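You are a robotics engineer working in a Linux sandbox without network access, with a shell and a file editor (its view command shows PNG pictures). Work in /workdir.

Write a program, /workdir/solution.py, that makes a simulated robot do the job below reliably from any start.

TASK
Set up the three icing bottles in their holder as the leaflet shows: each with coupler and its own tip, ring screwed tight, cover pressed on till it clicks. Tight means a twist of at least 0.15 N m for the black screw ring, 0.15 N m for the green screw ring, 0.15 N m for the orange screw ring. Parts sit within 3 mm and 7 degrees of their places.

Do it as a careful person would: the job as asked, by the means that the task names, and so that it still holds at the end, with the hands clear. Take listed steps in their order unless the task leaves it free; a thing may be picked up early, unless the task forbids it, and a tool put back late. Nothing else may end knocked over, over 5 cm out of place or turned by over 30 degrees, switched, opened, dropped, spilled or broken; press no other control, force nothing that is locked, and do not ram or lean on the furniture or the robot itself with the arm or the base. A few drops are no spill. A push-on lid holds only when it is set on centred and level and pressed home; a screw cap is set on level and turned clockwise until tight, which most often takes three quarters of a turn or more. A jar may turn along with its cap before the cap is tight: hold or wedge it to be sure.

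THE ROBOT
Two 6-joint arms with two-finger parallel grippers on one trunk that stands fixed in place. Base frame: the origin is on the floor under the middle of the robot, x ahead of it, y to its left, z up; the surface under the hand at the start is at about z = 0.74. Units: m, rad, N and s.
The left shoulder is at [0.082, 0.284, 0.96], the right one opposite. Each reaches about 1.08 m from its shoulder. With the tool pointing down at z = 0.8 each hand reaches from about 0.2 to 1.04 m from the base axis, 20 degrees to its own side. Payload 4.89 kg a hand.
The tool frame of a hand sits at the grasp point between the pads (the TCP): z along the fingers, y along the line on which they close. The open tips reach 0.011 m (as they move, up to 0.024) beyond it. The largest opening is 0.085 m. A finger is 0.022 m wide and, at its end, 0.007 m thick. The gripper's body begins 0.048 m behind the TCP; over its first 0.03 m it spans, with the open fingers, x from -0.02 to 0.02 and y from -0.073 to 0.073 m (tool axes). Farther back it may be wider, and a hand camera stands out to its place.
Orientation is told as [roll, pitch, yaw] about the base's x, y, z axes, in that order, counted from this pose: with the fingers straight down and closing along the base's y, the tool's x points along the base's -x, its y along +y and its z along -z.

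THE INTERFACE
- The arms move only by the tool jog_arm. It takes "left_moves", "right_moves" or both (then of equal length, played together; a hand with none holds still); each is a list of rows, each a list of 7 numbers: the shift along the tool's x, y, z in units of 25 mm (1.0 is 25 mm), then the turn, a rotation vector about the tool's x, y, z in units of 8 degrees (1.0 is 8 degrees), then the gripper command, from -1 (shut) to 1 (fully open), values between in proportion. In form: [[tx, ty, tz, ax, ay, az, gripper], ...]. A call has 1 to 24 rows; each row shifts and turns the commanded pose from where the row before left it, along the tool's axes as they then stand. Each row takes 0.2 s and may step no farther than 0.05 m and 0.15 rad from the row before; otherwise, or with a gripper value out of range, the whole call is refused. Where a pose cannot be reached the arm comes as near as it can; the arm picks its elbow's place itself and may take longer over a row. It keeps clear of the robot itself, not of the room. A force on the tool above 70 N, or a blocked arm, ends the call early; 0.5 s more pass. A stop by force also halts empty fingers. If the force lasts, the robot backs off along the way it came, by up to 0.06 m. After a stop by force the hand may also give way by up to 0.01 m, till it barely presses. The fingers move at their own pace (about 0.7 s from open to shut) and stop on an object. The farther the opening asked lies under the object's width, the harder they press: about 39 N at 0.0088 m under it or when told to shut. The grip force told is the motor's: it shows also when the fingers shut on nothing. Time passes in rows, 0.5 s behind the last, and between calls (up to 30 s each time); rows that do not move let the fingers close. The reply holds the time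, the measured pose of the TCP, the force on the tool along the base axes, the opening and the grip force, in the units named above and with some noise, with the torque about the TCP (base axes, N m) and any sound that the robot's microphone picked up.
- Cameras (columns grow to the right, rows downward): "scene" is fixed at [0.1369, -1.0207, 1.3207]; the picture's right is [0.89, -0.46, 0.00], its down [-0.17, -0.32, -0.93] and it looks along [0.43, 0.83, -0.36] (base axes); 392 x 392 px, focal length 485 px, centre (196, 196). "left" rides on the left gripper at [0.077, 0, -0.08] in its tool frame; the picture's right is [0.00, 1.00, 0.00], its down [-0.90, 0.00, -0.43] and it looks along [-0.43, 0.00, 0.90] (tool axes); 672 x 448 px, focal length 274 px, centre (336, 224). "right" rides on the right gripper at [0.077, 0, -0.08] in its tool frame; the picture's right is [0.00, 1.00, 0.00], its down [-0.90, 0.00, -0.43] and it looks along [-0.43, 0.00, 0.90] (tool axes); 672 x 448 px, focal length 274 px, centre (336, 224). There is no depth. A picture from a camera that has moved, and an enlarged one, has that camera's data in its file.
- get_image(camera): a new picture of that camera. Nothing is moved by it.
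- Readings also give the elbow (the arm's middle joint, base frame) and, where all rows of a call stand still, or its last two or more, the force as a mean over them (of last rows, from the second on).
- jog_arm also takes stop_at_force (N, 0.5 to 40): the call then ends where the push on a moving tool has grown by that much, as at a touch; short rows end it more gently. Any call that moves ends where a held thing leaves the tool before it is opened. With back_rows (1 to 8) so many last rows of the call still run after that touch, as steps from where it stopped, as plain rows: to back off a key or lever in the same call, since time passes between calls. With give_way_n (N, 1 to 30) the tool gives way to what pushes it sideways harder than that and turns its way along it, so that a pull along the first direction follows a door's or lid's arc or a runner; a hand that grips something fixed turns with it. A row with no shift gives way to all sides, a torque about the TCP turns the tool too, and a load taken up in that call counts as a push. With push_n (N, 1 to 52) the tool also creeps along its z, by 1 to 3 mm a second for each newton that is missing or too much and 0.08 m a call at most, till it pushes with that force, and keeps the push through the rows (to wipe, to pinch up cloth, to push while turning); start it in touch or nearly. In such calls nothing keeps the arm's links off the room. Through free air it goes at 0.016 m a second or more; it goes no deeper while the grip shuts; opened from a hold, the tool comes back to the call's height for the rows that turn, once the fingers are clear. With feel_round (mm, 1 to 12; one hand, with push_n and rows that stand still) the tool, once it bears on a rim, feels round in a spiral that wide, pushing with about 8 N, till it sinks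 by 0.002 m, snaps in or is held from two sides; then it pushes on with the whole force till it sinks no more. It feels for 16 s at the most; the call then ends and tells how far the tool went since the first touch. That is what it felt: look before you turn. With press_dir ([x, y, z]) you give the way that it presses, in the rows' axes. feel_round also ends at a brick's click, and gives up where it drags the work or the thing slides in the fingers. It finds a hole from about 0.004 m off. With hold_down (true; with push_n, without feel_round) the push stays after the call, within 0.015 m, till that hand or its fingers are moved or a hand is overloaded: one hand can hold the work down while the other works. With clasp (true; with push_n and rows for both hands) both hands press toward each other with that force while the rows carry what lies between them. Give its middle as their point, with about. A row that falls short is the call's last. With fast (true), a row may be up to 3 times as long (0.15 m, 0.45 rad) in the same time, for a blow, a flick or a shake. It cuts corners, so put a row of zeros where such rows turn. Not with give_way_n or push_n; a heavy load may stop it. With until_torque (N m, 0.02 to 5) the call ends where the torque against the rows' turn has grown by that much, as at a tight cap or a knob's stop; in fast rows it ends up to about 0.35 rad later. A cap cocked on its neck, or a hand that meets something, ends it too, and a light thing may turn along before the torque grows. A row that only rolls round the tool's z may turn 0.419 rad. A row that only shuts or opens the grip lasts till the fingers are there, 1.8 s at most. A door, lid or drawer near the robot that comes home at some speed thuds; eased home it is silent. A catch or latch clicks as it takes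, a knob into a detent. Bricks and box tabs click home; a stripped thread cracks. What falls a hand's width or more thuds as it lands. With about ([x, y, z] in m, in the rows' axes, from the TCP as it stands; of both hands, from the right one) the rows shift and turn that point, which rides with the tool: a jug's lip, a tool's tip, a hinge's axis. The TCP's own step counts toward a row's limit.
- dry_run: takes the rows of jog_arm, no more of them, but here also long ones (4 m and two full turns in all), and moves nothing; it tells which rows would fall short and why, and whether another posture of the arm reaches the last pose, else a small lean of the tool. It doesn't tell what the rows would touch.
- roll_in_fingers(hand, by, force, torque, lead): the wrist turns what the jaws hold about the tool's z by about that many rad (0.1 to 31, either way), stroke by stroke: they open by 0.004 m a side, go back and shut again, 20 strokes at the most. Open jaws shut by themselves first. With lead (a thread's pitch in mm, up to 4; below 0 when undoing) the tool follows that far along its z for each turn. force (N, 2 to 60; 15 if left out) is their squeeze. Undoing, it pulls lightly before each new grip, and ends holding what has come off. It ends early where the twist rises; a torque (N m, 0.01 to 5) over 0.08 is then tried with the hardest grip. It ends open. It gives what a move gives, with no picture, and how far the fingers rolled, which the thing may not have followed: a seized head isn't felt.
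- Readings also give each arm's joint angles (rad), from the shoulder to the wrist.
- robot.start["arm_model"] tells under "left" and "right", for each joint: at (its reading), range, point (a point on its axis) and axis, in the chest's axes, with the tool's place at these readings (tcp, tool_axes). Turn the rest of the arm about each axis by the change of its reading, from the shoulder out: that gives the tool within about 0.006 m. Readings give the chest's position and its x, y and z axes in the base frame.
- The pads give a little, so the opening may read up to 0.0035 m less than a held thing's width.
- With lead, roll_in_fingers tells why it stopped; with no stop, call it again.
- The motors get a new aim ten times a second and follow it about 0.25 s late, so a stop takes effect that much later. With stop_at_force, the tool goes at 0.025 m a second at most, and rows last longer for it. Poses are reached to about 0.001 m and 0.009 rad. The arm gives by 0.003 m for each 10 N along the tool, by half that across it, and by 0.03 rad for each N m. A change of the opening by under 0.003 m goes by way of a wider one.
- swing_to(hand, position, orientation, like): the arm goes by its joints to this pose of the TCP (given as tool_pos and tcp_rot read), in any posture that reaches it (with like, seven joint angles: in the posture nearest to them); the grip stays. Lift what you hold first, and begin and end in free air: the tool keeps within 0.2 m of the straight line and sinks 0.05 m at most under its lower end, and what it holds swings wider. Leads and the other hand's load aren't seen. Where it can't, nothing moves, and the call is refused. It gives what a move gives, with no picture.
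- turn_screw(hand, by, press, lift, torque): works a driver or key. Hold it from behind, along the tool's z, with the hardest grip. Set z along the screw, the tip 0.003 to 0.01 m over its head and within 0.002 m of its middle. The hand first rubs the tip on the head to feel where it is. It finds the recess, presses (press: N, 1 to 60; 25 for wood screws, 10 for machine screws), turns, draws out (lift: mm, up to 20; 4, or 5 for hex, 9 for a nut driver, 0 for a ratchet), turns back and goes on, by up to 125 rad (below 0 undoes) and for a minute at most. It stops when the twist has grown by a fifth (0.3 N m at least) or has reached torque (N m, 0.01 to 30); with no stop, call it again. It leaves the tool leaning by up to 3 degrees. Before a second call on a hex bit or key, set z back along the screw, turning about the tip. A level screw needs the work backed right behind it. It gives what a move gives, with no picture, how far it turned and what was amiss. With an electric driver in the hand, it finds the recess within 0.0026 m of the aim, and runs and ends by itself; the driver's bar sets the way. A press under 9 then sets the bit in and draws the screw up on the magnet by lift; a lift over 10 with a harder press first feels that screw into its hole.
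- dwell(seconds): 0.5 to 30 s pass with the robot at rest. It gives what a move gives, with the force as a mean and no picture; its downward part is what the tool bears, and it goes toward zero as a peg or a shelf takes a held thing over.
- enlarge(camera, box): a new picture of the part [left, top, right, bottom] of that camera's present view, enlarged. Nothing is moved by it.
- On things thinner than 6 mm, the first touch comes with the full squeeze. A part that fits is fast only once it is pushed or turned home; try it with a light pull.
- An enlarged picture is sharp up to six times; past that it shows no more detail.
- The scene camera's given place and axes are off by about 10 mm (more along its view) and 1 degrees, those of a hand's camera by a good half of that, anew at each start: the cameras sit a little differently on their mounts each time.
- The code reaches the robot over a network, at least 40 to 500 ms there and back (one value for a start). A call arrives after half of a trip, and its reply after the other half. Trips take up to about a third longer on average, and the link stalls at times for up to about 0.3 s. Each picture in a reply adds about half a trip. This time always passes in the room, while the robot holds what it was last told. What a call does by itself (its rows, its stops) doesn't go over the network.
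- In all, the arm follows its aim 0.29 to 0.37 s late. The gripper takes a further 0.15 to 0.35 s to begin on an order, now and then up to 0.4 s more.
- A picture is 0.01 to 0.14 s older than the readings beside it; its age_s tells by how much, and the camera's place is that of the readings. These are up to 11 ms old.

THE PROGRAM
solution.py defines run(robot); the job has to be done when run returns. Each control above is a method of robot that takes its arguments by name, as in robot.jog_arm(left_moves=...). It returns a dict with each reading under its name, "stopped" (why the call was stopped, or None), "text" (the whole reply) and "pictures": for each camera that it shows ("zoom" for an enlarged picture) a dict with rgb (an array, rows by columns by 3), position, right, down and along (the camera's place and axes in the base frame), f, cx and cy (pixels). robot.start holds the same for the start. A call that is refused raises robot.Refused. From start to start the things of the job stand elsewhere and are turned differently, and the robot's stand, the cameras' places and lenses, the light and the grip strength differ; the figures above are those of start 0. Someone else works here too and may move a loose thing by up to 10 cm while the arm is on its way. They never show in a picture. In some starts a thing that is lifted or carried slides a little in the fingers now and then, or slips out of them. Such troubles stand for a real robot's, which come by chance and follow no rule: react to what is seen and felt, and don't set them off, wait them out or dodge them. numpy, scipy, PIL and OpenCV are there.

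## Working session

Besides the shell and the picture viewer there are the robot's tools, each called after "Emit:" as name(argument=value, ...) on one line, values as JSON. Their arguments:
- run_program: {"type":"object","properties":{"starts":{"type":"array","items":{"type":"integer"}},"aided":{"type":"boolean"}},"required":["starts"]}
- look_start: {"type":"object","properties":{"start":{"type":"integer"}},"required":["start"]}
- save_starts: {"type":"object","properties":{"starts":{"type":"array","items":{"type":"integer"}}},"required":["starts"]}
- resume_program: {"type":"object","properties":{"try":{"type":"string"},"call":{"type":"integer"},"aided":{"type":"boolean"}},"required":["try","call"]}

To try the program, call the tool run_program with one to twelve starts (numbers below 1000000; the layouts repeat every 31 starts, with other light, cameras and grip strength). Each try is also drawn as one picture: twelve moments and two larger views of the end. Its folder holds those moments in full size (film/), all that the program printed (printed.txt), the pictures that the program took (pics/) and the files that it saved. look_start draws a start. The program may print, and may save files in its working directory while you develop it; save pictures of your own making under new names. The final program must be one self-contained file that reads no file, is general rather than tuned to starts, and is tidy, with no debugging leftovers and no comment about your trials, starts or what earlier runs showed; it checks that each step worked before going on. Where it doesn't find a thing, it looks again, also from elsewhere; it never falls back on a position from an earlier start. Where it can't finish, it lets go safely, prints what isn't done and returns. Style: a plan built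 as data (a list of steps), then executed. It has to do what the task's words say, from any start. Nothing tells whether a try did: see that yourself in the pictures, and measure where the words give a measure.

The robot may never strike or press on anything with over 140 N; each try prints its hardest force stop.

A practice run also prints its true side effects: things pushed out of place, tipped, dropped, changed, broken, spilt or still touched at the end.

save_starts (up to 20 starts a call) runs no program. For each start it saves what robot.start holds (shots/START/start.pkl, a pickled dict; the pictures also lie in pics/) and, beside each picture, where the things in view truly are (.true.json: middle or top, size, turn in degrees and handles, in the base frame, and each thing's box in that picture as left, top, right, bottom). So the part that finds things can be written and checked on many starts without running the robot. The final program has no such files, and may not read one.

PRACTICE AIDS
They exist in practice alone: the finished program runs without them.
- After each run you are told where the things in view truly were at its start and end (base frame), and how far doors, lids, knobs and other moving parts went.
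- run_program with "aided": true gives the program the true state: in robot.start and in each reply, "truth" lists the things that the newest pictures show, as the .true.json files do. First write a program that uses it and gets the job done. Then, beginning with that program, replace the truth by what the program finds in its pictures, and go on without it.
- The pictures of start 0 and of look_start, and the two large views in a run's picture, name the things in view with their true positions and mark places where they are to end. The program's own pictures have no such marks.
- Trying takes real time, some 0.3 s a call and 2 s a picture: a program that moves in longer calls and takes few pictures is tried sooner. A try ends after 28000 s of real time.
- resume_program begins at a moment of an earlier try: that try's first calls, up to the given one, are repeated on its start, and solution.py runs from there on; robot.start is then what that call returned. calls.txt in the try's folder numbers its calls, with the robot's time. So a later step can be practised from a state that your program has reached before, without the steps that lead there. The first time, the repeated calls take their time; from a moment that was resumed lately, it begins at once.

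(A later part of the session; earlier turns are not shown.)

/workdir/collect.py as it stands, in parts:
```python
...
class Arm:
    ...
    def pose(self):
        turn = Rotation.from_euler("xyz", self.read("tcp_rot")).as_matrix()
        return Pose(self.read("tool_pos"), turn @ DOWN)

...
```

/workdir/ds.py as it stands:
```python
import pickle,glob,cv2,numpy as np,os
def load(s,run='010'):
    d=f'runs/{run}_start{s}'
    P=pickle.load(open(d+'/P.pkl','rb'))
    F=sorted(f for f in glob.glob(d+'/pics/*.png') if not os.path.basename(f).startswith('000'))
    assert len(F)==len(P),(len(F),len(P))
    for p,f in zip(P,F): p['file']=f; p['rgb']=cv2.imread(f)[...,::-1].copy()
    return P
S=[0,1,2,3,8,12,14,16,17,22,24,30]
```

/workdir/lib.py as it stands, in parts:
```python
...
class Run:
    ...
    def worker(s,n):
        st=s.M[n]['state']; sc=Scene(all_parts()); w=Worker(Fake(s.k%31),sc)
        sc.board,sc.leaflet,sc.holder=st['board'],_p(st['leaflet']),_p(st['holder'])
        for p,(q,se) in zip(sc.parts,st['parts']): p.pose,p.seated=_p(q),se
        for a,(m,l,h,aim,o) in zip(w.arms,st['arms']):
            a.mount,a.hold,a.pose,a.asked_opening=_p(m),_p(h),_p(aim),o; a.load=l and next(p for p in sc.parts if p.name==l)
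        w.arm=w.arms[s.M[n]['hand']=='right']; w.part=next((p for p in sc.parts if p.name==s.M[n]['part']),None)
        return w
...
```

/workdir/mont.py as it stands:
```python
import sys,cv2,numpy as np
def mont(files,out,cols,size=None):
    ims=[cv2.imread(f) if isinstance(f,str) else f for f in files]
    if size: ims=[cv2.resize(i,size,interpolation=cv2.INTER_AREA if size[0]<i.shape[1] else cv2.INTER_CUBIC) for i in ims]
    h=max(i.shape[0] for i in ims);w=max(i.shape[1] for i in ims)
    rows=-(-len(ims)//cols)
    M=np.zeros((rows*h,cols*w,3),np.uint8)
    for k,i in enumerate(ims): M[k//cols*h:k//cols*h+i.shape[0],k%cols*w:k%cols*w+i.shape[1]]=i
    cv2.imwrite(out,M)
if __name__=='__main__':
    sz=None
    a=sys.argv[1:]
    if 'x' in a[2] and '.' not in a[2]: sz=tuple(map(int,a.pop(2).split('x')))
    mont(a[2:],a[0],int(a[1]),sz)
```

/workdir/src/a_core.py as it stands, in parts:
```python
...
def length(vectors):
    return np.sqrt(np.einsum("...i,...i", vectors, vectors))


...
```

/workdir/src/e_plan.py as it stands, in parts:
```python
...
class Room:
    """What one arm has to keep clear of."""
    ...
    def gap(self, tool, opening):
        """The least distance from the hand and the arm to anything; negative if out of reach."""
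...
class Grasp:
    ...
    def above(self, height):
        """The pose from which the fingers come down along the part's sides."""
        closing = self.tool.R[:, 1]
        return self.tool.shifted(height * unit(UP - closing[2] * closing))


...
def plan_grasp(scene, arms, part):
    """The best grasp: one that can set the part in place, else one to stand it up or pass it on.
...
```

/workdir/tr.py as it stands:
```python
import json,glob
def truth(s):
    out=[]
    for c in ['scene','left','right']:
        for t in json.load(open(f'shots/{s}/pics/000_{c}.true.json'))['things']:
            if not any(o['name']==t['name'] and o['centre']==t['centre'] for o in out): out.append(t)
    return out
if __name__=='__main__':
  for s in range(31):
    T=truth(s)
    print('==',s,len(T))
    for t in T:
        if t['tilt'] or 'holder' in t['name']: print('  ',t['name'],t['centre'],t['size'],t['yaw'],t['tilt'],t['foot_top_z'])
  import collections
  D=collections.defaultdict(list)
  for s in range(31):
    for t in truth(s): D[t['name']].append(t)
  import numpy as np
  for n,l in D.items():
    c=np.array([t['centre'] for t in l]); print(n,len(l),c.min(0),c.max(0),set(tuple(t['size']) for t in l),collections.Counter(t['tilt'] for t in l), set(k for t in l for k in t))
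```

```bash
cd /workdir && cat src/a_core.py
```

```text
"""Sets up three icing bottles in their holder: bottle, coupler, tip, screw ring, cover."""
import itertools
from dataclasses import dataclass, field, replace
from functools import cache, cached_property, lru_cache, partial, reduce

import cv2
import numpy as np
from scipy import ndimage
from scipy.spatial.transform import Rotation

# ---------------------------------------------------------------- geometry

MM = 0.001
UP = np.array([0.0, 0.0, 1.0])
TABLE_Z = 0.740
BOARD_Z = TABLE_Z + 0.012


class Trouble(Exception):
    """An attempt did not work; the step may be tried again."""


def rot(vector):
    return cv2.Rodrigues(np.asarray(vector, float))[0]


def rot_y(angle):
    return rot([0, angle, 0])


def rot_z(angle):
    return rot([0, 0, angle])


def turn_of(matrix):
    return Rotation.from_matrix(matrix).as_rotvec()


def length(vectors):
    return np.sqrt(np.einsum("...i,...i", vectors, vectors))


def unit(vectors):
    return vectors / (length(vectors)[..., None] + 1e-12)


def wrap(angle, period=2 * np.pi):
    return (angle + period / 2) % period - period / 2


def leaning(axis):
    """The shortest turn that takes the vertical to an axis, as a rotation vector."""
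    return unit(np.array([-axis[1], axis[0] + 1e-9, 0])) * np.arccos(np.clip(axis[2], -1, 1))


def lattice(*axes):
    return np.stack(np.meshgrid(*axes, indexing="ij"), -1)


@dataclass(frozen=True, eq=False)
class Pose:
    p: np.ndarray
    R: np.ndarray

    def __matmul__(self, other):
        return Pose(self.p + self.R @ other.p, self.R @ other.R)

    def inverse(self):
        return Pose(-self.p @ self.R, self.R.T)

    def world(self, points):
        return np.asarray(points) @ self.R.T + self.p

    def local(self, points):
        return (points - self.p) @ self.R

    def shifted(self, shift):
        return Pose(self.p + shift, self.R)

    @property
    def axis(self):
        return self.R[:, 2]

    @property
    def tilt(self):
        return np.arccos(np.clip(self.R[2, 2], -1, 1))

    @property
    def yaw(self):
        level = rot(-leaning(self.axis)) @ self.R
        return np.arctan2(level[1, 0], level[0, 0])


def level_pose(x, y, z, yaw=0.0):
    return Pose(np.array([x, y, z], float), rot_z(yaw))


def box_distance(points, low, high):
    """Signed distance from points to an axis-aligned box."""
    over = np.maximum(np.subtract(low, points), np.subtract(points, high))
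    return length(np.maximum(over, 0)) + np.minimum(reduce(np.maximum, over.T).T, 0)


def box_corners(low, high):
    return np.array(list(itertools.product(*zip(low, high))))


# ---------------------------------------------------------------- the arms

DOWN = np.diag([-1.0, 1.0, -1.0])
FULL_OPENING = 0.085
CAMERA_MOUNT = Pose(np.array([0.0765, 0.0, -0.080]), rot_y(-0.4436) @ rot_z(np.pi / 2))


def tool_axes(yaw, pitch=0.0):
    """Fingers down, turned by yaw; a positive pitch raises the camera's side."""
    return rot_z(yaw) @ rot_y(pitch) @ DOWN


def tip_reach(opening):
    """How far the finger tips stand beyond the TCP; they swing on parallel links."""
    return np.sqrt(0.0575 ** 2 - (opening / 2 - 0.0057) ** 2) - 0.033


def gripper_boxes(opening):
    """Pads, finger backs, knuckles, links and palm as (low, high) corners in the tool frame."""
    y, z = opening / 2, tip_reach(opening)
    half = [(0.011, y, y + 0.0075, z - 0.0375, z),
            (0.009, y + 0.007, y + 0.0145, z - 0.045, z - 0.006),
            (0.014, y + 0.001, y + 0.022, z - 0.055, z - 0.036),
            (0.020, y, y + 0.034, z - 0.075, z - 0.043),
            (0.020, 0.0, min(y + 0.055, 0.075), -0.105, z - 0.080),
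            (0.038, 0.0, 0.020, -0.105, -0.060)]
    return [((-x, min(s * a, s * b), back), (x, max(s * a, s * b), front))
            for x, a, b, back, front in half for s in (1, -1)]


@cache
def hand_boxes(opening):
    """The gripper, the wrist and the camera with its bracket."""
    return np.array(gripper_boxes(opening) + [((-0.040, -0.040, -0.320), (0.040, 0.040, -0.100)),
                                              ((-0.057, -0.023, -0.126), (0.101, 0.023, -0.082))])


@cache
def hand_corners(opening):
    return np.vstack([box_corners(low, high) for low, high in hand_boxes(opening)])


class Listener:
    """The robot, with a record of the sounds that its replies tell of."""

    def __init__(self, robot):
        self.robot, self.start, self.Refused = robot, robot.start, robot.Refused
        self.sounds = ""

    def __getattr__(self, control):
        def call(**arguments):
            reply = getattr(self.robot, control)(**arguments)
            self.sounds += str(reply.get("heard") or "")
            return reply
        return call

    def clicked(self):
        """Whether a cover was heard to snap on, and has not popped off since."""
        return self.sounds.rfind("snap") > self.sounds.rfind("pop")


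class Arm:
    """One arm: kinematics, latest readings, and the part it holds and how."""

    def __init__(self, robot, name):
        self.robot, self.name = robot, name
        self.side = 1 if name == "left" else -1
        self.note(robot.start)
        self.asked_opening = FULL_OPENING
        self.mount = CAMERA_MOUNT
        self.load = self.hold = None
        model = robot.start["arm_model"][name]
        joints = np.array(model["point"] + [model["tcp"]])
        across = np.array(model["axis"][1])
        links = np.diff(joints, axis=0)
        flat = length(links - np.outer(links @ across, across))
        self.base = joints[0] + robot.start["chest position"]
        self.offset = (joints[5] - joints[0]) @ across
        self.upper, self.fore = flat[2:4]
        self.wrist = abs(links[5] @ model["axis"][5])
        self.hand = abs((links[5] + links[6]) @ model["axis"][6])
        self.limits = np.array(model["range"])

    def read(self, what):
        return np.array(self.reply[f"{self.name}_{what}"])

    def note(self, reply):
        self.reply = reply
        turn = Rotation.from_euler("xyz", self.read("tcp_rot")).as_matrix()
        self.pose = Pose(self.read("tool_pos"), turn @ DOWN)
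        self.opening = float(self.read("opening"))

    def posture(self, pose):
        """Joint angles and the line elbow - forearm's end - wrist for a tool pose, or None."""
        wrist = pose.p - self.hand * pose.axis
        x, y, z = wrist - self.base
        if np.hypot(x, y) < abs(self.offset) + 0.06:
            return None
        heading = np.arctan2(y, x) - np.arcsin(self.offset / np.hypot(x, y))
        plane = rot_z(heading)
        m = plane.T @ pose.R @ DOWN
        pitch = np.arctan2(m[0, 2], m[2, 2])
        roll = -np.arcsin(np.clip(m[1, 2], -1, 1))
        out = plane[:2, 0] @ [x, y] - self.wrist * np.cos(pitch)
        rise = z + self.wrist * np.sin(pitch)
        cosine = ((out ** 2 + rise ** 2 - self.upper ** 2 - self.fore ** 2)
                  / (2 * self.upper * self.fore))
        if not np.cos(self.limits[3, 1] - 0.2) < cosine < 0.965 or abs(roll) > 1.25 or out < 0.1:
            return None
        bend = np.arccos(cosine)
        lift = np.arctan2(out, rise) - np.arctan2(self.fore * np.sin(bend),
                                                  self.upper + self.fore * cosine)
        angles = np.array([-self.side * heading, lift, 0, bend, lift + bend - pitch,
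                           np.pi / 2 + self.side * roll, self.side * np.arctan2(m[1, 0], m[1, 1])])
        if np.any(angles < 0.97 * self.limits[:, 0]) or np.any(angles > 0.97 * self.limits[:, 1]):
            return None
        line = [[self.upper * np.sin(lift), 0, self.upper * np.cos(lift)],
                [out, 0, rise], [out, self.offset, rise]]
        return angles, np.vstack([self.base + line @ plane.T, wrist])

    def lean_and_spin(self, pose):
        """The tool's lean, and its yaw counted so that the last joint stays in its range."""
        upright = Pose(pose.p, pose.R @ DOWN)
        posture = self.posture(pose)
        angles = posture[0] if posture else self.read("joint angles")
        near = self.side * (angles[6] - angles[0])
        return leaning(upright.axis), near + wrap(upright.yaw - near)

    def line(self, start, end, step=0.045):
        """Poses, one for each row, along the straight way between two poses."""
        (lean0, spin0), (lean1, spin1) = self.lean_and_spin(start), self.lean_and_spin(end)
        turn = np.hypot(length(lean1 - lean0), spin1 - spin0) + length(np.cross(lean0, lean1)) / 2
        count = int(max(length(end.p - start.p) / step, turn / 0.135)) + 1
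        return [Pose(start.p + t * (end.p - start.p),
                     rot(lean0 + t * (lean1 - lean0)) @ tool_axes(spin0 + t * (spin1 - spin0)))
                for t in np.arange(1, count + 1) / count]

    def rows(self, start, poses):
        steps = [a.inverse() @ b for a, b in zip([start] + poses, poses)]
        grip = np.clip(2 * self.asked_opening / FULL_OPENING - 1, -1, 1)
        return [np.r_[s.p / 0.025, np.degrees(turn_of(s.R)) / 8, grip].round(6).tolist()
                for s in steps]

    def follow(self, poses, **options):
        """Runs through poses; tells whether it came to the last one without a stop."""
        for first in range(0, len(poses), 24):
            batch = poses[first:first + 24]
            rows = self.rows(poses[first - 1] if first else self.pose, batch)
            self.note(self.robot.jog_arm(**{f"{self.name}_moves": rows}, **options))
            miss = self.pose.inverse() @ batch[-1]
            if self.reply["stopped"] or length(miss.p) > 0.02 or length(turn_of(miss.R)) > 0.07:
                return False
        return True

    def move(self, *poses, step=0.045, **options):
        """Goes straight from pose to pose, with a pause at each so as not to cut the corner."""
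        legs = zip((self.pose,) + poses, poses)
        return self.follow([pose for a, b in legs for pose in self.line(a, b, step) + [b]],
                           **options)

    def swing(self, pose):
        self.note(self.robot.swing_to(
            hand=self.name, position=pose.p.tolist(), like=self.read("joint angles").tolist(),
            orientation=Rotation.from_matrix(pose.R @ DOWN).as_euler("xyz").tolist()))

    def settle(self, pose, tolerance):
        """Comes to a nearby pose precisely; as tiny moves are ignored, it corrects from above."""
        aim = pose
        self.swing(aim)
        for _ in range(6):
            miss = (pose.p - self.pose.p) * [1, 1, 0]
            if self.reply["stopped"] or length(miss) < tolerance:
                return
            aim = aim.shifted(0.7 * miss)
            self.swing(aim.shifted(3 * MM * UP))
            self.swing(aim)

    def press(self, force):
        """Creeps straight down until the hand pushes with a force."""
        for _ in range(4):
            self.follow([self.pose] * 12, push_n=force, press_dir=(-UP @ self.pose.R).tolist())
            if self.reply["stopped"] or self.read("force")[2] > 0.6 * force:
                return

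    def grip(self, opening):
        self.asked_opening = round(float(np.clip(opening, 0, FULL_OPENING)), 4)
        self.follow([self.pose])

    def roll(self, angle, torque, lead):
        """Turns what is between the fingers clockwise; tells whether the torque was reached."""
        self.note(self.robot.roll_in_fingers(hand=self.name, by=angle, force=20, torque=torque,
                                             lead=lead))
        return "rose to the torque" in (self.reply["stopped"] or "")

    def holds(self, width):
        """Whether the pads are on a thing of some width, or on a rim that stands out from it."""
        return self.asked_opening + 3.5 * MM < self.opening < width + 4.2 * MM

    def carried(self):
        """The load with the pose that it has now."""
        return replace(self.load, pose=self.pose @ self.hold)
```

```bash
cd /workdir && cat lib.py && cat show.sh && ls runs/028_start20 && ls runs/028_start20/pics | sed -n 120,150p; grep -n -i 'leaflet\|fixtures' runs/028_start20/o.txt | head -5; sed -n 150,175p runs/028_start20/o.txt | cut -c1-170
```

```text
import os,glob,time,pickle,sys
os.environ['OMP_NUM_THREADS']='1';os.environ['OPENBLAS_NUM_THREADS']='1'
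for _f in sorted(glob.glob('/workdir/src/*.py')): exec(compile(open(_f).read(),_f,'exec'))
cv2.setNumThreads(1)
from ds import load,S
from tr import truth
from mont import mont
np.set_printoptions(precision=2,suppress=True,linewidth=200)
def mk(p,mount=None): return View(p,Pose(*p['tool']),mount or CAMERA_MOUNT,p['w'])
def mounts(s): return {h:Pose(*v) for h,v in pickle.load(open('mounts.pkl','rb'))[s].items()}
def draw(view,items,centre=None,size=None,out=360):
    im=view.rgb[...,::-1].copy(); im[view.explained]=im[view.explained]//2+np.uint8([60,0,60])
    if centre is None: k=1;o=np.zeros(2)
    else:
        h=size*view.scale(centre); k=out/(2*h); o=view.project(centre)-h
        im=cv2.warpAffine(im,np.array([[k,0,-k*o[0]],[0,k,-k*o[1]]]),(out,out),flags=cv2.INTER_CUBIC)
    for sh,pose in items:
        for u in (view.edges_of(sh,pose)[1]-o)*k:
            x,y=int(round(u[0])),int(round(u[1]))
            if 0<=x<im.shape[1] and 0<=y<im.shape[0]: im[y,x]=(255,255,0) ; 
            if centre is not None and out>=300: cv2.circle(im,(x,y),1,(255,255,0),-1)
    return im
def shape_of(n):
    for k,v in (('bottle',BOTTLE),('coupler',COUPLER),('silver',ROUND_TIP),('gold',GRASS_TIP),('pink',STAR_TIP),('ring',RING),('cover',COVER)):
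        if k in n: return v
def closeups(s):
    P=load(s); M=mounts(s); G={}
    for p in P:
        if p['kind']=='close': G.setdefault(tuple(p['t']['centre']),[p['t']]).append(mk(p,M[p['hand']]))
    return [(g[0],g[1:]) for g in G.values()]
def true_pose(t):
    sh=shape_of(t['name']); return Pose(np.array(t['centre'])-sh.middle,rot_z(np.radians(t['yaw'])))
BO={0:(.725,.065),1:(.63,-.095),2:(.78,.065),3:(.58,.005),8:(.68,.11),12:(.645,.06),14:(.73,-.035),16:(.635,.11),17:(.72,.07),22:(.635,.11),24:(.78,.06),30:(.785,0)}
def wide(s,kinds=('first','cal','survey')):
    M=mounts(s); return [mk(p,M[p['hand']]) for p in load(s) if p['kind'] in kinds]
def log(*a):
    if os.environ.get('V'): print('     ',*a)
def paint_of(n): return 'plain' if 'coupler' in n or 'silver' in n else n.split()[0]
def scene_of(s,V=None):
    sc=Scene(all_parts()); f=f'/tmp/scene{s}.pkl'; sc.holder=mounts(s)['holder']
    if not os.path.exists(f):
        V=V or wide(s); b=spot_board(V); l=spot_leaflet(V,b); pickle.dump((b,l.p,l.R),open(f,'wb')); print(s,'board',b*1e3,'leaflet',(l.p-b)*1e3,np.degrees(np.arctan2(l.R[1,0],l.R[0,0])))
    b,p,R=pickle.load(open(f,'rb')); sc.board=b; sc.leaflet=Pose(p,R); return sc
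class Fake:
    def __init__(s,k): s.start=pickle.load(open(f'shots/{k}/start.pkl','rb'))
def true_scene(s):
    sc=scene_of(s); F=pickle.load(open('odd.pkl','rb')); T=truth(s)[1:]
    for p in sc.parts:
        t=next(t for t in T if shape_of(t['name']) is p.shape and paint_of(t['name'])==p.paint); T.remove(t)
        if t['tilt']: p.pose=Pose(*F[s,tuple(t['centre'])])
        else: q=true_pose(t); p.pose=Pose(np.r_[q.p[:2],.752 if q.p[2]>.746 else .74],q.R)
    return sc
def unpickle(f):
    out=[]
    with open(f,'rb') as h:
        while True:
            try: out.append(pickle.load(h))
            except EOFError: return out
_p=lambda t:t and Pose(*t)
class Run:
    def __init__(s,name):
        s.d='runs/'+name; s.k=int(name.split('start')[1]); s.M={m['pic']:m for m in unpickle(s.d+'/meta.pkl')}
        s.F=sorted(f for f in glob.glob(s.d+'/pics/*.png') if not os.path.basename(f).startswith('000'))
    def worker(s,n):
        st=s.M[n]['state']; sc=Scene(all_parts()); w=Worker(Fake(s.k%31),sc)
        sc.board,sc.leaflet,sc.holder=st['board'],_p(st['leaflet']),_p(st['holder'])
        for p,(q,se) in zip(sc.parts,st['parts']): p.pose,p.seated=_p(q),se
        for a,(m,l,h,aim,o) in zip(w.arms,st['arms']):
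            a.mount,a.hold,a.pose,a.asked_opening=_p(m),_p(h),_p(aim),o; a.load=l and next(p for p in sc.parts if p.name==l)
        w.arm=w.arms[s.M[n]['hand']=='right']; w.part=next((p for p in sc.parts if p.name==s.M[n]['part']),None)
        return w
    def view(s,n):
        m=s.M[n]; mount=_p(s.M[max(s.M)]['state']['arms'][m['hand']=='right'][0])
        return View(dict(rgb=cv2.imread(s.F[n-1])[...,::-1].copy(),f=m['f'],cx=m['c'][0],cy=m['c'][1]),_p(m['tool']),mount,m['w'])
#!/bin/bash
# show.sh run from to [all]
awk -v a="$2" -v b="$3" '{if(match($2,/^c[0-9]+$/)) c=substr($2,2)+0; if(c>=a&&c<=b)print}' runs/$1/o.txt | ( [ -n "$4" ] && cat || grep -v '^\.' ) | sed "s/jog_arm //; s/stop_at_force/saf/; s/'//g" | cut -c1-${W:-200}
calls.txt
film
film.png
meta.pkl
o.txt
pics
printed.txt
solution.py
steps.pkl
105_zoom.png
1061_zoom.json
1061_zoom.png
1071_zoom.json
1071_zoom.png
1073_zoom.json
1073_zoom.png
1075_right.json
1075_right.png
1085_zoom.json
1085_zoom.png
1087_zoom.json
1087_zoom.png
108_zoom.json
108_zoom.png
110_zoom.json
110_zoom.png
112_zoom.json
112_zoom.png
119_left.json
119_left.png
120_zoom.json
120_zoom.png
139_zoom.json
139_zoom.png
141_zoom.json
141_zoom.png
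143_zoom.json
143_zoom.png
145_zoom.json
145_zoom.png
t c191 p78 386s track green bottle True 2 0.73 0.80 [757.1 55.5 773.8] t90.0 d[-0.1 -0.0 -0.0]   TRUE green icing  [0.2 0.4 0.2] t90
. c192 p78 389s jog_arm l {} [796.8 100.2 884.1] F[-0.4 -0.1 0.3] M[0.0 -0.03 0.04] w85.3   
. c194 p79 392s jog_arm l {} [797.0 -9.7 885.6] F[-0.2 -0.2 -0.3] M[-0.02 -0.04 0.01] w85.3   
t c195 p80 392s track green bottle True 2 0.75 0.74 [757.2 55.5 773.8] t90.0 d[0.1 0.0 -0.0]   TRUE green icing  [0.1 0.3 0.2] t90
g c195 p80 392s grasp green bottle right direct=False lean25 hold-115 open51 [773.7 51.6 785.8]
. c196 p80 404s jog_arm l {} [364.1 582.7 1096.7] F[0.6 0.0 0.2] M[-0.04 0.02 0.0] w85.3   
. c197 p80 405s jog_arm l {} [364.2 582.7 1096.8] F[-0.3 0.8 0.4] M[0.0 0.01 0.02] w85.3   
. c198 p80 411s jog_arm r {} [774.0 51.4 923.4] F[-0.6 -0.7 0.1] M[0.0 -0.03 0.0] w50.9   
. c199 p80 413s jog_arm r {} [773.3 52.1 835.9] F[0.7 0.1 0.4] M[-0.03 -0.02 0.02] w50.9   
t c200 p81 413s still True 0.71  TRUE green icing  [0.1 0.3 0.2] t90
. c201 p81 417s jog_arm r {'stop_at_force': 8} [773.5 51.3 784.9] F[-0.4 -0.1 0.2] M[0.03 -0.03 0.02] w50.9   
. c202 p81 418s swing_to r {} [773.7 51.7 786.2] F[-0.4 -0.1 0.6] M[0.04 -0.02 0.0] w50.9    err[0.0 0.1 0.4]
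. c203 p81 420s jog_arm r {} [773.6 51.8 786.1] F[-0.4 -0.2 -0.1] M[-0.04 0.01 0.0] w44.1   
. c204 p81 422s jog_arm r {} [774.2 50.5 836.3] F[-1.1 0.3 -0.9] M[0.01 0.01 0.01] w44.1   
. c205 p81 426s jog_arm r {} [571.9 193.8 835.3] F[-0.3 0.1 -1.5] M[0.02 0.02 0.04] w44.1   
. c206 p81 429s jog_arm r {'stop_at_force': 4} [574.4 193.2 786.3] F[0.6 0.7 0.7] M[0.02 0.05 -0.02] w44.1   
. c207 p81 431s jog_arm r {} [574.0 193.0 785.6] F[0.4 0.2 -0.5] M[0.02 -0.02 0.0] w60.5   
. c208 p81 432s jog_arm r {} [573.8 192.8 836.1] F[0.7 -0.5 -0.5] M[-0.01 0.02 0.01] w60.5   
. c209 p81 436s jog_arm r {} [597.0 128.6 885.4] F[-0.3 0.6 0.6] M[-0.01 0.0 0.02] w85.4   
. c211 p82 438s jog_arm r {} [597.7 238.7 883.7] F[0.0 -0.6 -0.4] M[0.01 0.0 0.0] w85.4   
t c212 p83 438s track green bottle True 2 0.73 0.76 [558.6 198.9 774.0] t89.9 d[-0.0 0.1 -0.0]   TRUE green icing  [0.1 -0.3 -0.0] t90
. c213 p83 442s jog_arm r {} [596.3 128.1 886.1] F[-0.6 0.2 1.5] M[-0.02 0.01 0.01] w85.4   
. c215 p84 444s jog_arm r {} [598.4 238.5 884.6] F[0.4 0.0 0.0] M[-0.02 0.02 0.01] w85.4   
t c216 p85 444s track green bottle True 2 0.70 0.79 [558.4 198.7 774.0] t89.9 d[-0.2 -0.2 -0.0]   TRUE green icing  [0.3 -0.2 -0.0] t90
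g c216 p85 444s grasp green bottle left direct=False lean50 hold-40 open60 [618.4 177.2 780.6]
. c217 p85 452s jog_arm r {} [364.9 -581.4 1097.4] F[-0.1 -0.3 -0.2] M[-0.03 0.04 -0.06] w85.4   
```

```bash
cd /workdir && cat src/e_plan.py
```

```text
# ---------------------------------------------------------------- planning moves and grasps

CRUISING_Z = 0.885
RELEASE_PLAY, SQUEEZE = 0.016, 0.006


def box_edges(low, high, spacing=4 * MM):
    pairs = itertools.combinations(box_corners(low, high), 2)
    return np.vstack([np.linspace(a, b, int(length(b - a) / spacing) + 2)
                      for a, b in pairs if np.count_nonzero(a - b) == 1])


def link_points(line):
    return np.vstack([np.linspace(a, b, 8) for a, b in zip(line, line[1:])])


def cheapest(options, extra_cost):
    """Of (cost, option) pairs, the option with the least cost plus extra cost, or None."""
    best, least = None, np.inf
    for cost, option in sorted(options, key=lambda pair: pair[0]):
        if cost >= least:
            break
        cost += extra_cost(option)
        if cost < least:
            best, least = option, cost
    return best


def crowding(gap):
    """The cost of passing things with so small a gap."""
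    return 6 * np.exp(-gap / (2 * MM)) if gap > 0.3 * MM else np.inf


class Room:
    """What one arm has to keep clear of."""
    LINK_RADIUS = 0.06
    FAR = 0.03

    def __init__(self, scene, arm, without=None):
        self.scene, self.arm = scene, arm
        holder, (leaflet, low, high) = scene.boxes()
        self.boxes = [holder, (leaflet, low - 0.1 * UP, high)]
        board = scene.board + box_edges(np.r_[-BOARD_HALF, -0.006], np.r_[BOARD_HALF, 0])
        self.things = np.vstack(
            [frame.world(box_edges(low, high)) for frame, low, high in self.boxes]
            + [part.pose.world(part.shape.skin) for part in scene.parts
               if part.pose and part is not without])
        self.points = np.vstack([self.things, board])
        self.other_hand = parking(-arm.side).p + np.outer(np.linspace(0, 0.35, 8), UP)
        self.body = np.array([[0.0, -0.1], [0.08, -0.33]]) * [1, arm.side]

    def headroom(self, tool, opening):
        corners = tool.world(hand_corners(opening))
        return (corners[:, 2] - self.scene.floor(corners)).min()

    def gap(self, tool, opening):
        """The least distance from the hand and the arm to anything; negative if out of reach."""
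        posture = self.arm.posture(tool)
        if not posture or self.headroom(tool, opening) < 1.2 * MM:
            return -1
        corners, boxes, links = hand_corners(opening), hand_boxes(opening), link_points(posture[1])
        local, forearm = tool.local(self.points), tool.local(links[:8, None])
        local = local[(local[:, 2] < 0.025 + self.FAR) & (length(local[:, :2]) < 0.105 + self.FAR)]
        gaps = [box_distance(local[:, None], boxes[:, 0], boxes[:, 1]).min(initial=self.FAR),
                length(links[:, None] - self.points[::40]).min() - self.LINK_RADIUS - 0.01,
                links[:, 2].min() - BOARD_Z - self.LINK_RADIUS,
                length(np.vstack([links, tool.p])[:, None] - self.other_hand).min() - 0.2,
                length(links[:, None, :2] - self.body).min() - 0.27,
                box_distance(forearm, boxes[:-2, 0], boxes[:-2, 1]).min() - 0.06]
        for frame, low, high in self.boxes:
            gaps += [box_distance(frame.local(tool.world(corners)), low, high).min(),
                     box_distance(frame.local(links), low, high).min() - self.LINK_RADIUS]
        return min(gaps)

    def travel_gap(self, tool):
        """The same for the hand as it is now, with its load."""
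        gap = self.gap(tool, self.arm.asked_opening)
        if self.arm.load:
            local = (tool @ self.arm.hold).local(self.points)
            gap = min(gap, box_distance(local, *self.arm.load.shape.bounds).min())
        return gap

    def within_reach(self, tool):
        """The pose, drawn toward the middle of the arm's range as far as needed."""
        middle = np.r_[0.55, 0.15 * self.arm.side, tool.p[2]]
        nearer = (tool.shifted(t * (middle - tool.p)) for t in np.linspace(0, 1, 50))
        return next(filter(self.arm.posture, nearer), tool)

    def viewpoint(self, target, distance, yaw, pitch):
        """A free pose in which the camera faces a target, leaning back if it is far; or None."""
        for lean in np.arange(0, 0.9, 0.08):
            axes = rot_y(-lean) @ tool_axes(yaw, pitch)
            place = target - axes @ CAMERA_MOUNT.world(distance * UP)
            tool = Pose(np.r_[place[:2], max(place[2], CRUISING_Z)], axes)
            if self.travel_gap(tool) > 0.015:
                return tool
        return None

    def route(self, goal):
        """The corners of a clear way to a pose: up as far as needed, across and down."""
        start = self.arm.pose
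        margin = min(0.015, 0.8 * self.travel_gap(goal))
        lowest = CRUISING_Z + (self.arm.load.shape.radius if self.arm.load else 0)
        heights = max(start.p[2], goal.p[2], lowest) + np.arange(0, 0.25, 0.03)
        for detour, z in itertools.product((False, True), heights if margin > 0 else ()):
            up, across = (self.within_reach(Pose(np.r_[pose.p[:2], z], pose.R))
                          for pose in (start, goal))
            middle = [Pose(np.r_[0.55, 0.15 * self.arm.side, z], DOWN)] if detour else []
            corners = [up, *middle, across, goal]
            if all(self.travel_gap(pose) > margin for a, b in zip(corners, corners[1:])
                   for pose in self.arm.line(a, b, 0.015)):
                return corners
        return None


def parking(side):
    return Pose(np.array([0.36, 0.58 * side, 1.10]), DOWN)


def wrist_cost(tool):
    """A small preference for having the camera on the side away from the robot."""
    return 0.15 * (1 + tool.R[0, 0])


def serves(arm, pocket):
    """Whether an arm can work straight down over a pocket."""
    return all(arm.posture(Pose(pocket.p + height * UP, DOWN)) for height in (0.06, 0.22))


def spun_like(shape, pose, model):
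    """The same part in the same place, its frame spun about the axis to be like a model's."""
    turn = pose.R.T @ model.R
    spin = np.arctan2(turn[1, 0] - turn[0, 1], turn[0, 0] + turn[1, 1])
    return pose @ level_pose(0, 0, 0, spin - wrap(spin, np.pi / 2) if shape.square else spin)


def crosswise(hold):
    """Whether the pads are across a part's length rather than on its waist."""
    return abs(hold.axis[1]) > 0.2


def hold_pitch(hold):
    """The tool's pitch at which a held part stands upright, if it can."""
    return 0.0 if crosswise(hold) else np.arctan2(hold.axis[0], -hold.axis[2])


def centred(part, hold):
    """A part's pose in the tool frame once the pads have closed on its waist and squared it up."""
    if crosswise(hold):
        return hold
    axes = rot(np.cross(hold.axis, unit(hold.axis * [1, 0, 1]))) @ hold.R
    waist = part.kind.waists[0] * UP
    return Pose(hold.world(waist) * [1, 0, 1] - axes @ waist, axes)


def held_width(part, hold):
    """The gap between the pads; a square part is wider across its corners."""
    if crosswise(hold):
        return round(np.ptp(part.shape.points @ hold.R[1]), 3)
    extra = 2 * part.shape.flat(0) * (abs(unit(hold.R[1, :2])).sum() - 1)
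    return round(part.kind.width + extra, 4)


def way_down(part, hold):
    """How to put a held part on a flat surface, upright if possible: cost, pitch, TCP height."""
    upright, points = hold_pitch(hold), hold.world(part.shape.points)
    corners = hand_corners(held_width(part, hold))
    ways = [(np.inf, 0, 0)]
    for rest, lean in itertools.product(part.shape.rests[:-1], (0, 0.12, 0.24)):
        pitch = upright - np.sign(upright) * (rest + lean)
        up = tool_axes(0, pitch)[2]
        foot = -(points @ up).min()
        drop = max(0.3 * MM, 1.6 * MM - (corners @ up).min() - foot)
        if drop < 11 * MM and abs(pitch) < 1.2:
            cost = 3 * (rest > 0) + 3 * rest + 5 * lean + 0.2 * drop / MM + 0.5 * pitch ** 2
            ways.append((cost, pitch, foot + drop))
    return min(ways)


@dataclass(frozen=True)
class Grasp:
    arm: Arm
    tool: Pose
    width: float
    opening: float
    squeeze: float = SQUEEZE
    direct: bool = False

    def likeness(self, tool):
        """1 for a tool that is turned as in this grasp, falling to 0 for one that is not."""
        return np.exp(6 * (np.vdot(self.tool.R, tool.R) - 3))

    def above(self, height):
        """The pose from which the fingers come down along the part's sides."""
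        closing = self.tool.R[:, 1]
        return self.tool.shifted(height * unit(UP - closing[2] * closing))


def waist_grip(kind, waist, bite, axes=DOWN, aside=0.0):
    """The tool's pose in a part's frame when the pads hold its waist."""
    return Pose(waist * UP - axes @ [aside, 0, tip_reach(kind.width) - bite], axes)


def waist_grips(part):
    """Ways to close on a part's waist: cost, cost of putting it down, if straight, tool pose."""
    kind, shape, axis = part.kind, part.shape, part.pose.axis
    model = rot_z(np.arctan2(axis[1], axis[0])) @ rot_y(part.pose.tilt)
    pose = spun_like(shape, part.pose, Pose(0 * UP, model if abs(axis[2]) < 0.995 else np.eye(3)))
    frames = [pose @ level_pose(0, 0, 0, spin)
              for spin in np.radians(np.arange(0, 360, 90 if shape.square else 15))]
    frames = [frame for frame in frames if abs(frame.R[2, 1]) < (0.75 if shape.square else 0.3)]
    for spin, pitch, waist, bite, aside in itertools.product(
            (0, np.pi / 4) if shape.square else (0,), np.radians(np.arange(-175, 181, 5)),
            kind.waists, (kind.bite, 0.55 * kind.bite), np.array([0, -2.5, 2.5, -5, 5]) * MM):
        grip = waist_grip(kind, waist, bite, tool_axes(spin, pitch), aside)
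        cost = 0.12 * abs(aside) / MM + 0.8 * (bite < kind.bite) + 0.3 * kind.waists.index(waist)
        detour = 4 + way_down(part, grip.inverse())[0]
        for frame in frames:
            yield cost + 3 * spin, detour, spin == pitch == 0, frame @ grip


def cross_grips(part, holder):
    """The same across a small part's length: a last resort to get it into the open."""
    shape, points = part.shape, part.pose.world(part.shape.points)
    middle = np.r_[part.centre[:2], (points[:, 2].min() + points[:, 2].max()) / 2]
    leans = [(0, pitch, 0) for pitch in np.linspace(-0.8, 0.8, 11)] + [(0.3, 0, 0), (-0.3, 0, 0)]
    for yaw, lean in itertools.product(np.radians(np.arange(0, 360, 10)), leans):
        axes = tool_axes(holder.yaw + yaw) @ rot(lean)
        lengthwise, span = abs(part.pose.axis @ axes[:, 1]), (points - middle) @ axes[:, 1]
        if lengthwise < 0.25 or shape.height > FULL_OPENING:
            continue
        for bite in np.arange(-1, 14, 2) * MM:
            offset = [0, (span.min() + span.max()) / 2, bite - tip_reach(np.ptp(span))]
            yield 7 - 0.3 * bite / MM - lengthwise, 14, False, Pose(middle + axes @ offset, axes)


def plan_grasp(scene, arms, part):
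    """The best grasp: one that can set the part in place, else one to stand it up or pass it on.

    Grasps like those that were tried before count as worse.
    """
    rooms = {arm: Room(scene, arm, without=part) for arm in arms}
    serving = [arm for arm in arms if serves(arm, scene.pocket(part.slot))]
    points, options = part.pose.world(part.shape.points), []
    for cost, detour, straight, tool in (*waist_grips(part), *cross_grips(part, scene.holder)):
        if tool.axis[2] > -0.4:
            continue
        hold = tool.inverse() @ part.pose
        width, squeeze = held_width(part, hold), SQUEEZE * (2 if crosswise(hold) else 1)
        widest = round(2 * abs((points - tool.p) @ tool.R[:, 1]).max(), 3)
        cost += wrist_cost(tool) + 1 + tool.axis[2] + abs(tool.R[2, 1])
        for arm, (play, tight) in itertools.product(arms, ((0.016, 0), (0.007, 0.8))):
            direct = straight and arm in serving
            across = 1.5 * max(0, 0.1 - arm.side * tool.p[1])
            stale = sum(2 * old.likeness(tool) for old in part.grasps if old.arm is arm)
            options.append((cost + tight + across + stale + (0 if direct else detour),
                            Grasp(arm, tool, width, widest + play, squeeze, direct)))

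    def closeness(grasp):
        room = rooms[grasp.arm]
        gap = room.gap(grasp.tool, grasp.opening)
        if gap <= 0 or room.gap(grasp.tool, grasp.width) <= 0:
            return np.inf
        return crowding(min(gap, *(room.gap(grasp.above(h), grasp.opening) for h in (0.02, 0.06))))

    return cheapest(options, closeness)


def plan_seating(scene, arm, part, hold, askew=0 * UP):
    """The tool pose that holds a part in its place, closing along askew if that is given."""
    room = Room(scene, arm, without=part)
    yaws = np.radians(np.arange(0, 360, 90 if part.shape.square else 10))
    tools = [scene.seat(part) @ level_pose(0, 0, 0, yaw) @ hold.inverse() for yaw in yaws]

    def closeness(tool):
        return crowding(min(room.gap(tool.shifted(h * UP), part.kind.width + RELEASE_PLAY)
                            for h in (0.01, 0.05)))

    return cheapest([(wrist_cost(tool) + 1 - abs(askew @ tool.R[:, 1]), tool) for tool in tools],
                    closeness)


def can_stand_up(room, pose, opening):
    """Whether a part stands, or lies so that the hand can lean in over its top to take it."""
    frame = level_pose(*pose.p[:2], BOARD_Z, np.arctan2(pose.axis[1], pose.axis[0]))
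    tool = frame @ Pose(np.array([0.03, 0, 0.03]), tool_axes(0, 0.9))
    return pose.tilt < 0.5 or room.gap(tool, opening) > 0.015


def plan_set_down(scene, arm, takers):
    """The tool pose that puts the held part on a free spot of the board within a taker's reach."""
    part, room = arm.load, Room(scene, arm)
    cost, pitch, height = way_down(part, arm.hold)
    middle = arm.hold.world(part.shape.middle)
    spots = scene.board + lattice(*(np.arange(0.045 - half, half - 0.044, 0.02)
                                    for half in BOARD_HALF), [0]).reshape(-1, 3)
    options = []
    for spot in spots:
        space = length((room.things - spot)[:, :2]).min() - part.shape.radius
        if space < 0.012 or not any(serves(taker, Pose(spot, DOWN)) for taker in takers):
            continue
        remote = (length((spot - arm.pose.p)[:2]) + length(spot - scene.pocket(part.slot).p)
                  + 3 * length(spot[:2] - [0.6, 0]) + 40 * max(0, 0.07 - space))
        for yaw in np.radians(np.arange(0, 360, 20)):
            axes = tool_axes(yaw, pitch)
            tool = Pose(np.r_[(spot - axes @ middle)[:2], spot[2] + height], axes)
            options.append((cost + remote + 0.1 * length(turn_of(axes.T @ arm.pose.R)), tool))

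    def closeness(tool):
        opening = held_width(part, arm.hold) + RELEASE_PLAY
        gap = min(room.gap(tool.shifted(h * UP), opening) for h in (0, 0.07))
        return crowding(gap / 3) + 2 * (not can_stand_up(room, tool @ arm.hold, opening))

    return cheapest(options, closeness)


def plan_holder_shift(scene, arms):
    """The shortest clear shift of the holder that brings all its pockets within reach."""
    loose = np.vstack([part.pose.world(part.shape.skin) for part in scene.loose_parts()])

    def blocked(shift):
        served = all(any(serves(arm, scene.pocket(slot).shifted(0.75 * shift)) for arm in arms)
                     for slot in SLOTS)
        clear = all(HOLDER.borders(scene.holder.shifted(t * shift).local(loose))[0].max() < -3 * MM
                    for t in (0.3, 0.6, 1))
        return 0 if served and clear else np.inf

    return cheapest([(far, far * rot_z(way)[:, 0]) for far in np.arange(0.02, 0.15, 0.005)
                     for way in np.radians(np.arange(120, 241, 10))], blocked)


def plan_holder_grasp(scene, arms):
    """A grasp of a bridge between two pockets."""
    rooms = {arm: Room(scene, arm) for arm in arms}
    options = []
    for arm, side, yaw, pitch in itertools.product(arms, (-0.5, 0.5), np.radians([-90, 90]),
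                                                   np.linspace(-0.5, 0.5, 11)):
        axes = tool_axes(yaw, pitch)
        tips = np.array([side * HOLDER.PITCH, 0, -0.012])
        tool = scene.holder @ Pose(tips - tip_reach(HOLDER.BRIDGE) * axes[:, 2], axes)
        options.append((abs(pitch) + wrist_cost(tool), Grasp(arm, tool, HOLDER.BRIDGE, 0.05)))

    def closeness(grasp):
        room = rooms[grasp.arm]
        return crowding(min(room.gap(grasp.above(h), grasp.opening) for h in (0.03, 0.07)))

    return cheapest(options, closeness)
```

```bash
cd /workdir && cat > t_.py <<'E'
from lib import *
R=Run('028_start20')
w=R.worker(70); sc=w.scene
print('leaflet',sc.leaflet.p, np.degrees(sc.leaflet.yaw),'board',sc.board,'holder',sc.holder.p,np.degrees(sc.holder.yaw))
for p in sc.parts:
    if p.pose and length((p.centre-[.82,.04,0])[:2])<0.17: print(p.name,p.pose.p*1e3,p.pose.axis,p.seated)
part=sc.part('bottle',w.part.slot)
g=plan_grasp(sc,w.arms,part); print(g.arm.name,g.tool.p*1e3,'\n',g.tool.R,g.opening)
room=Room(sc,g.arm,without=part)
for h in (0,.01,.02,.03,.04,.05,.06,.07,.08,.1,.12): print(h,room.gap(g.above(h),g.opening)*1e3)
E
python t_.py; ls runs/028_start20/pics | grep -E '^(17[0-9]|18[0-9])_.*png'
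```

```text
leaflet [ 0.93 -0.04  0.75] 7.000000004195569 board [ 0.68 -0.09  0.75] holder [ 0.68 -0.09  0.78] -90.13884980161744
black bottle [680.22  -8.08 760.  ] [0. 0. 1.] True
green bottle [757.26  55.79 773.78] [ 0.97 -0.24  0.  ] False
orange bottle [783.71  84.04 752.  ] [-0.  0.  1.] False
pink star tip [ 790.89 -116.98  752.  ] [-0.  0.  1.] False
coupler for the green bottle [862.02 -56.83 740.  ] [-0. -0.  1.] False
left [818.12  40.77 782.9 ] 
 [[-0.96  0.24 -0.17]
 [ 0.24  0.97  0.04]
 [ 0.17 -0.   -0.98]] 0.06
0 3.162081838467088
0.01 3.2870810673936877
0.02 4.319514411750504
0.03 4.484089992595808
0.04 4.604293172963393
0.05 3.82366591942887
0.06 7.0941556409117785
0.07 11.986111862682838
0.08 15.820372280761832
0.1 27.017018656641653
0.12 30.0
170_left.png
173_left.png
175_left.png
177_left.png
179_zoom.png
181_zoom.png
184_zoom.png
186_zoom.png
188_zoom.png
```

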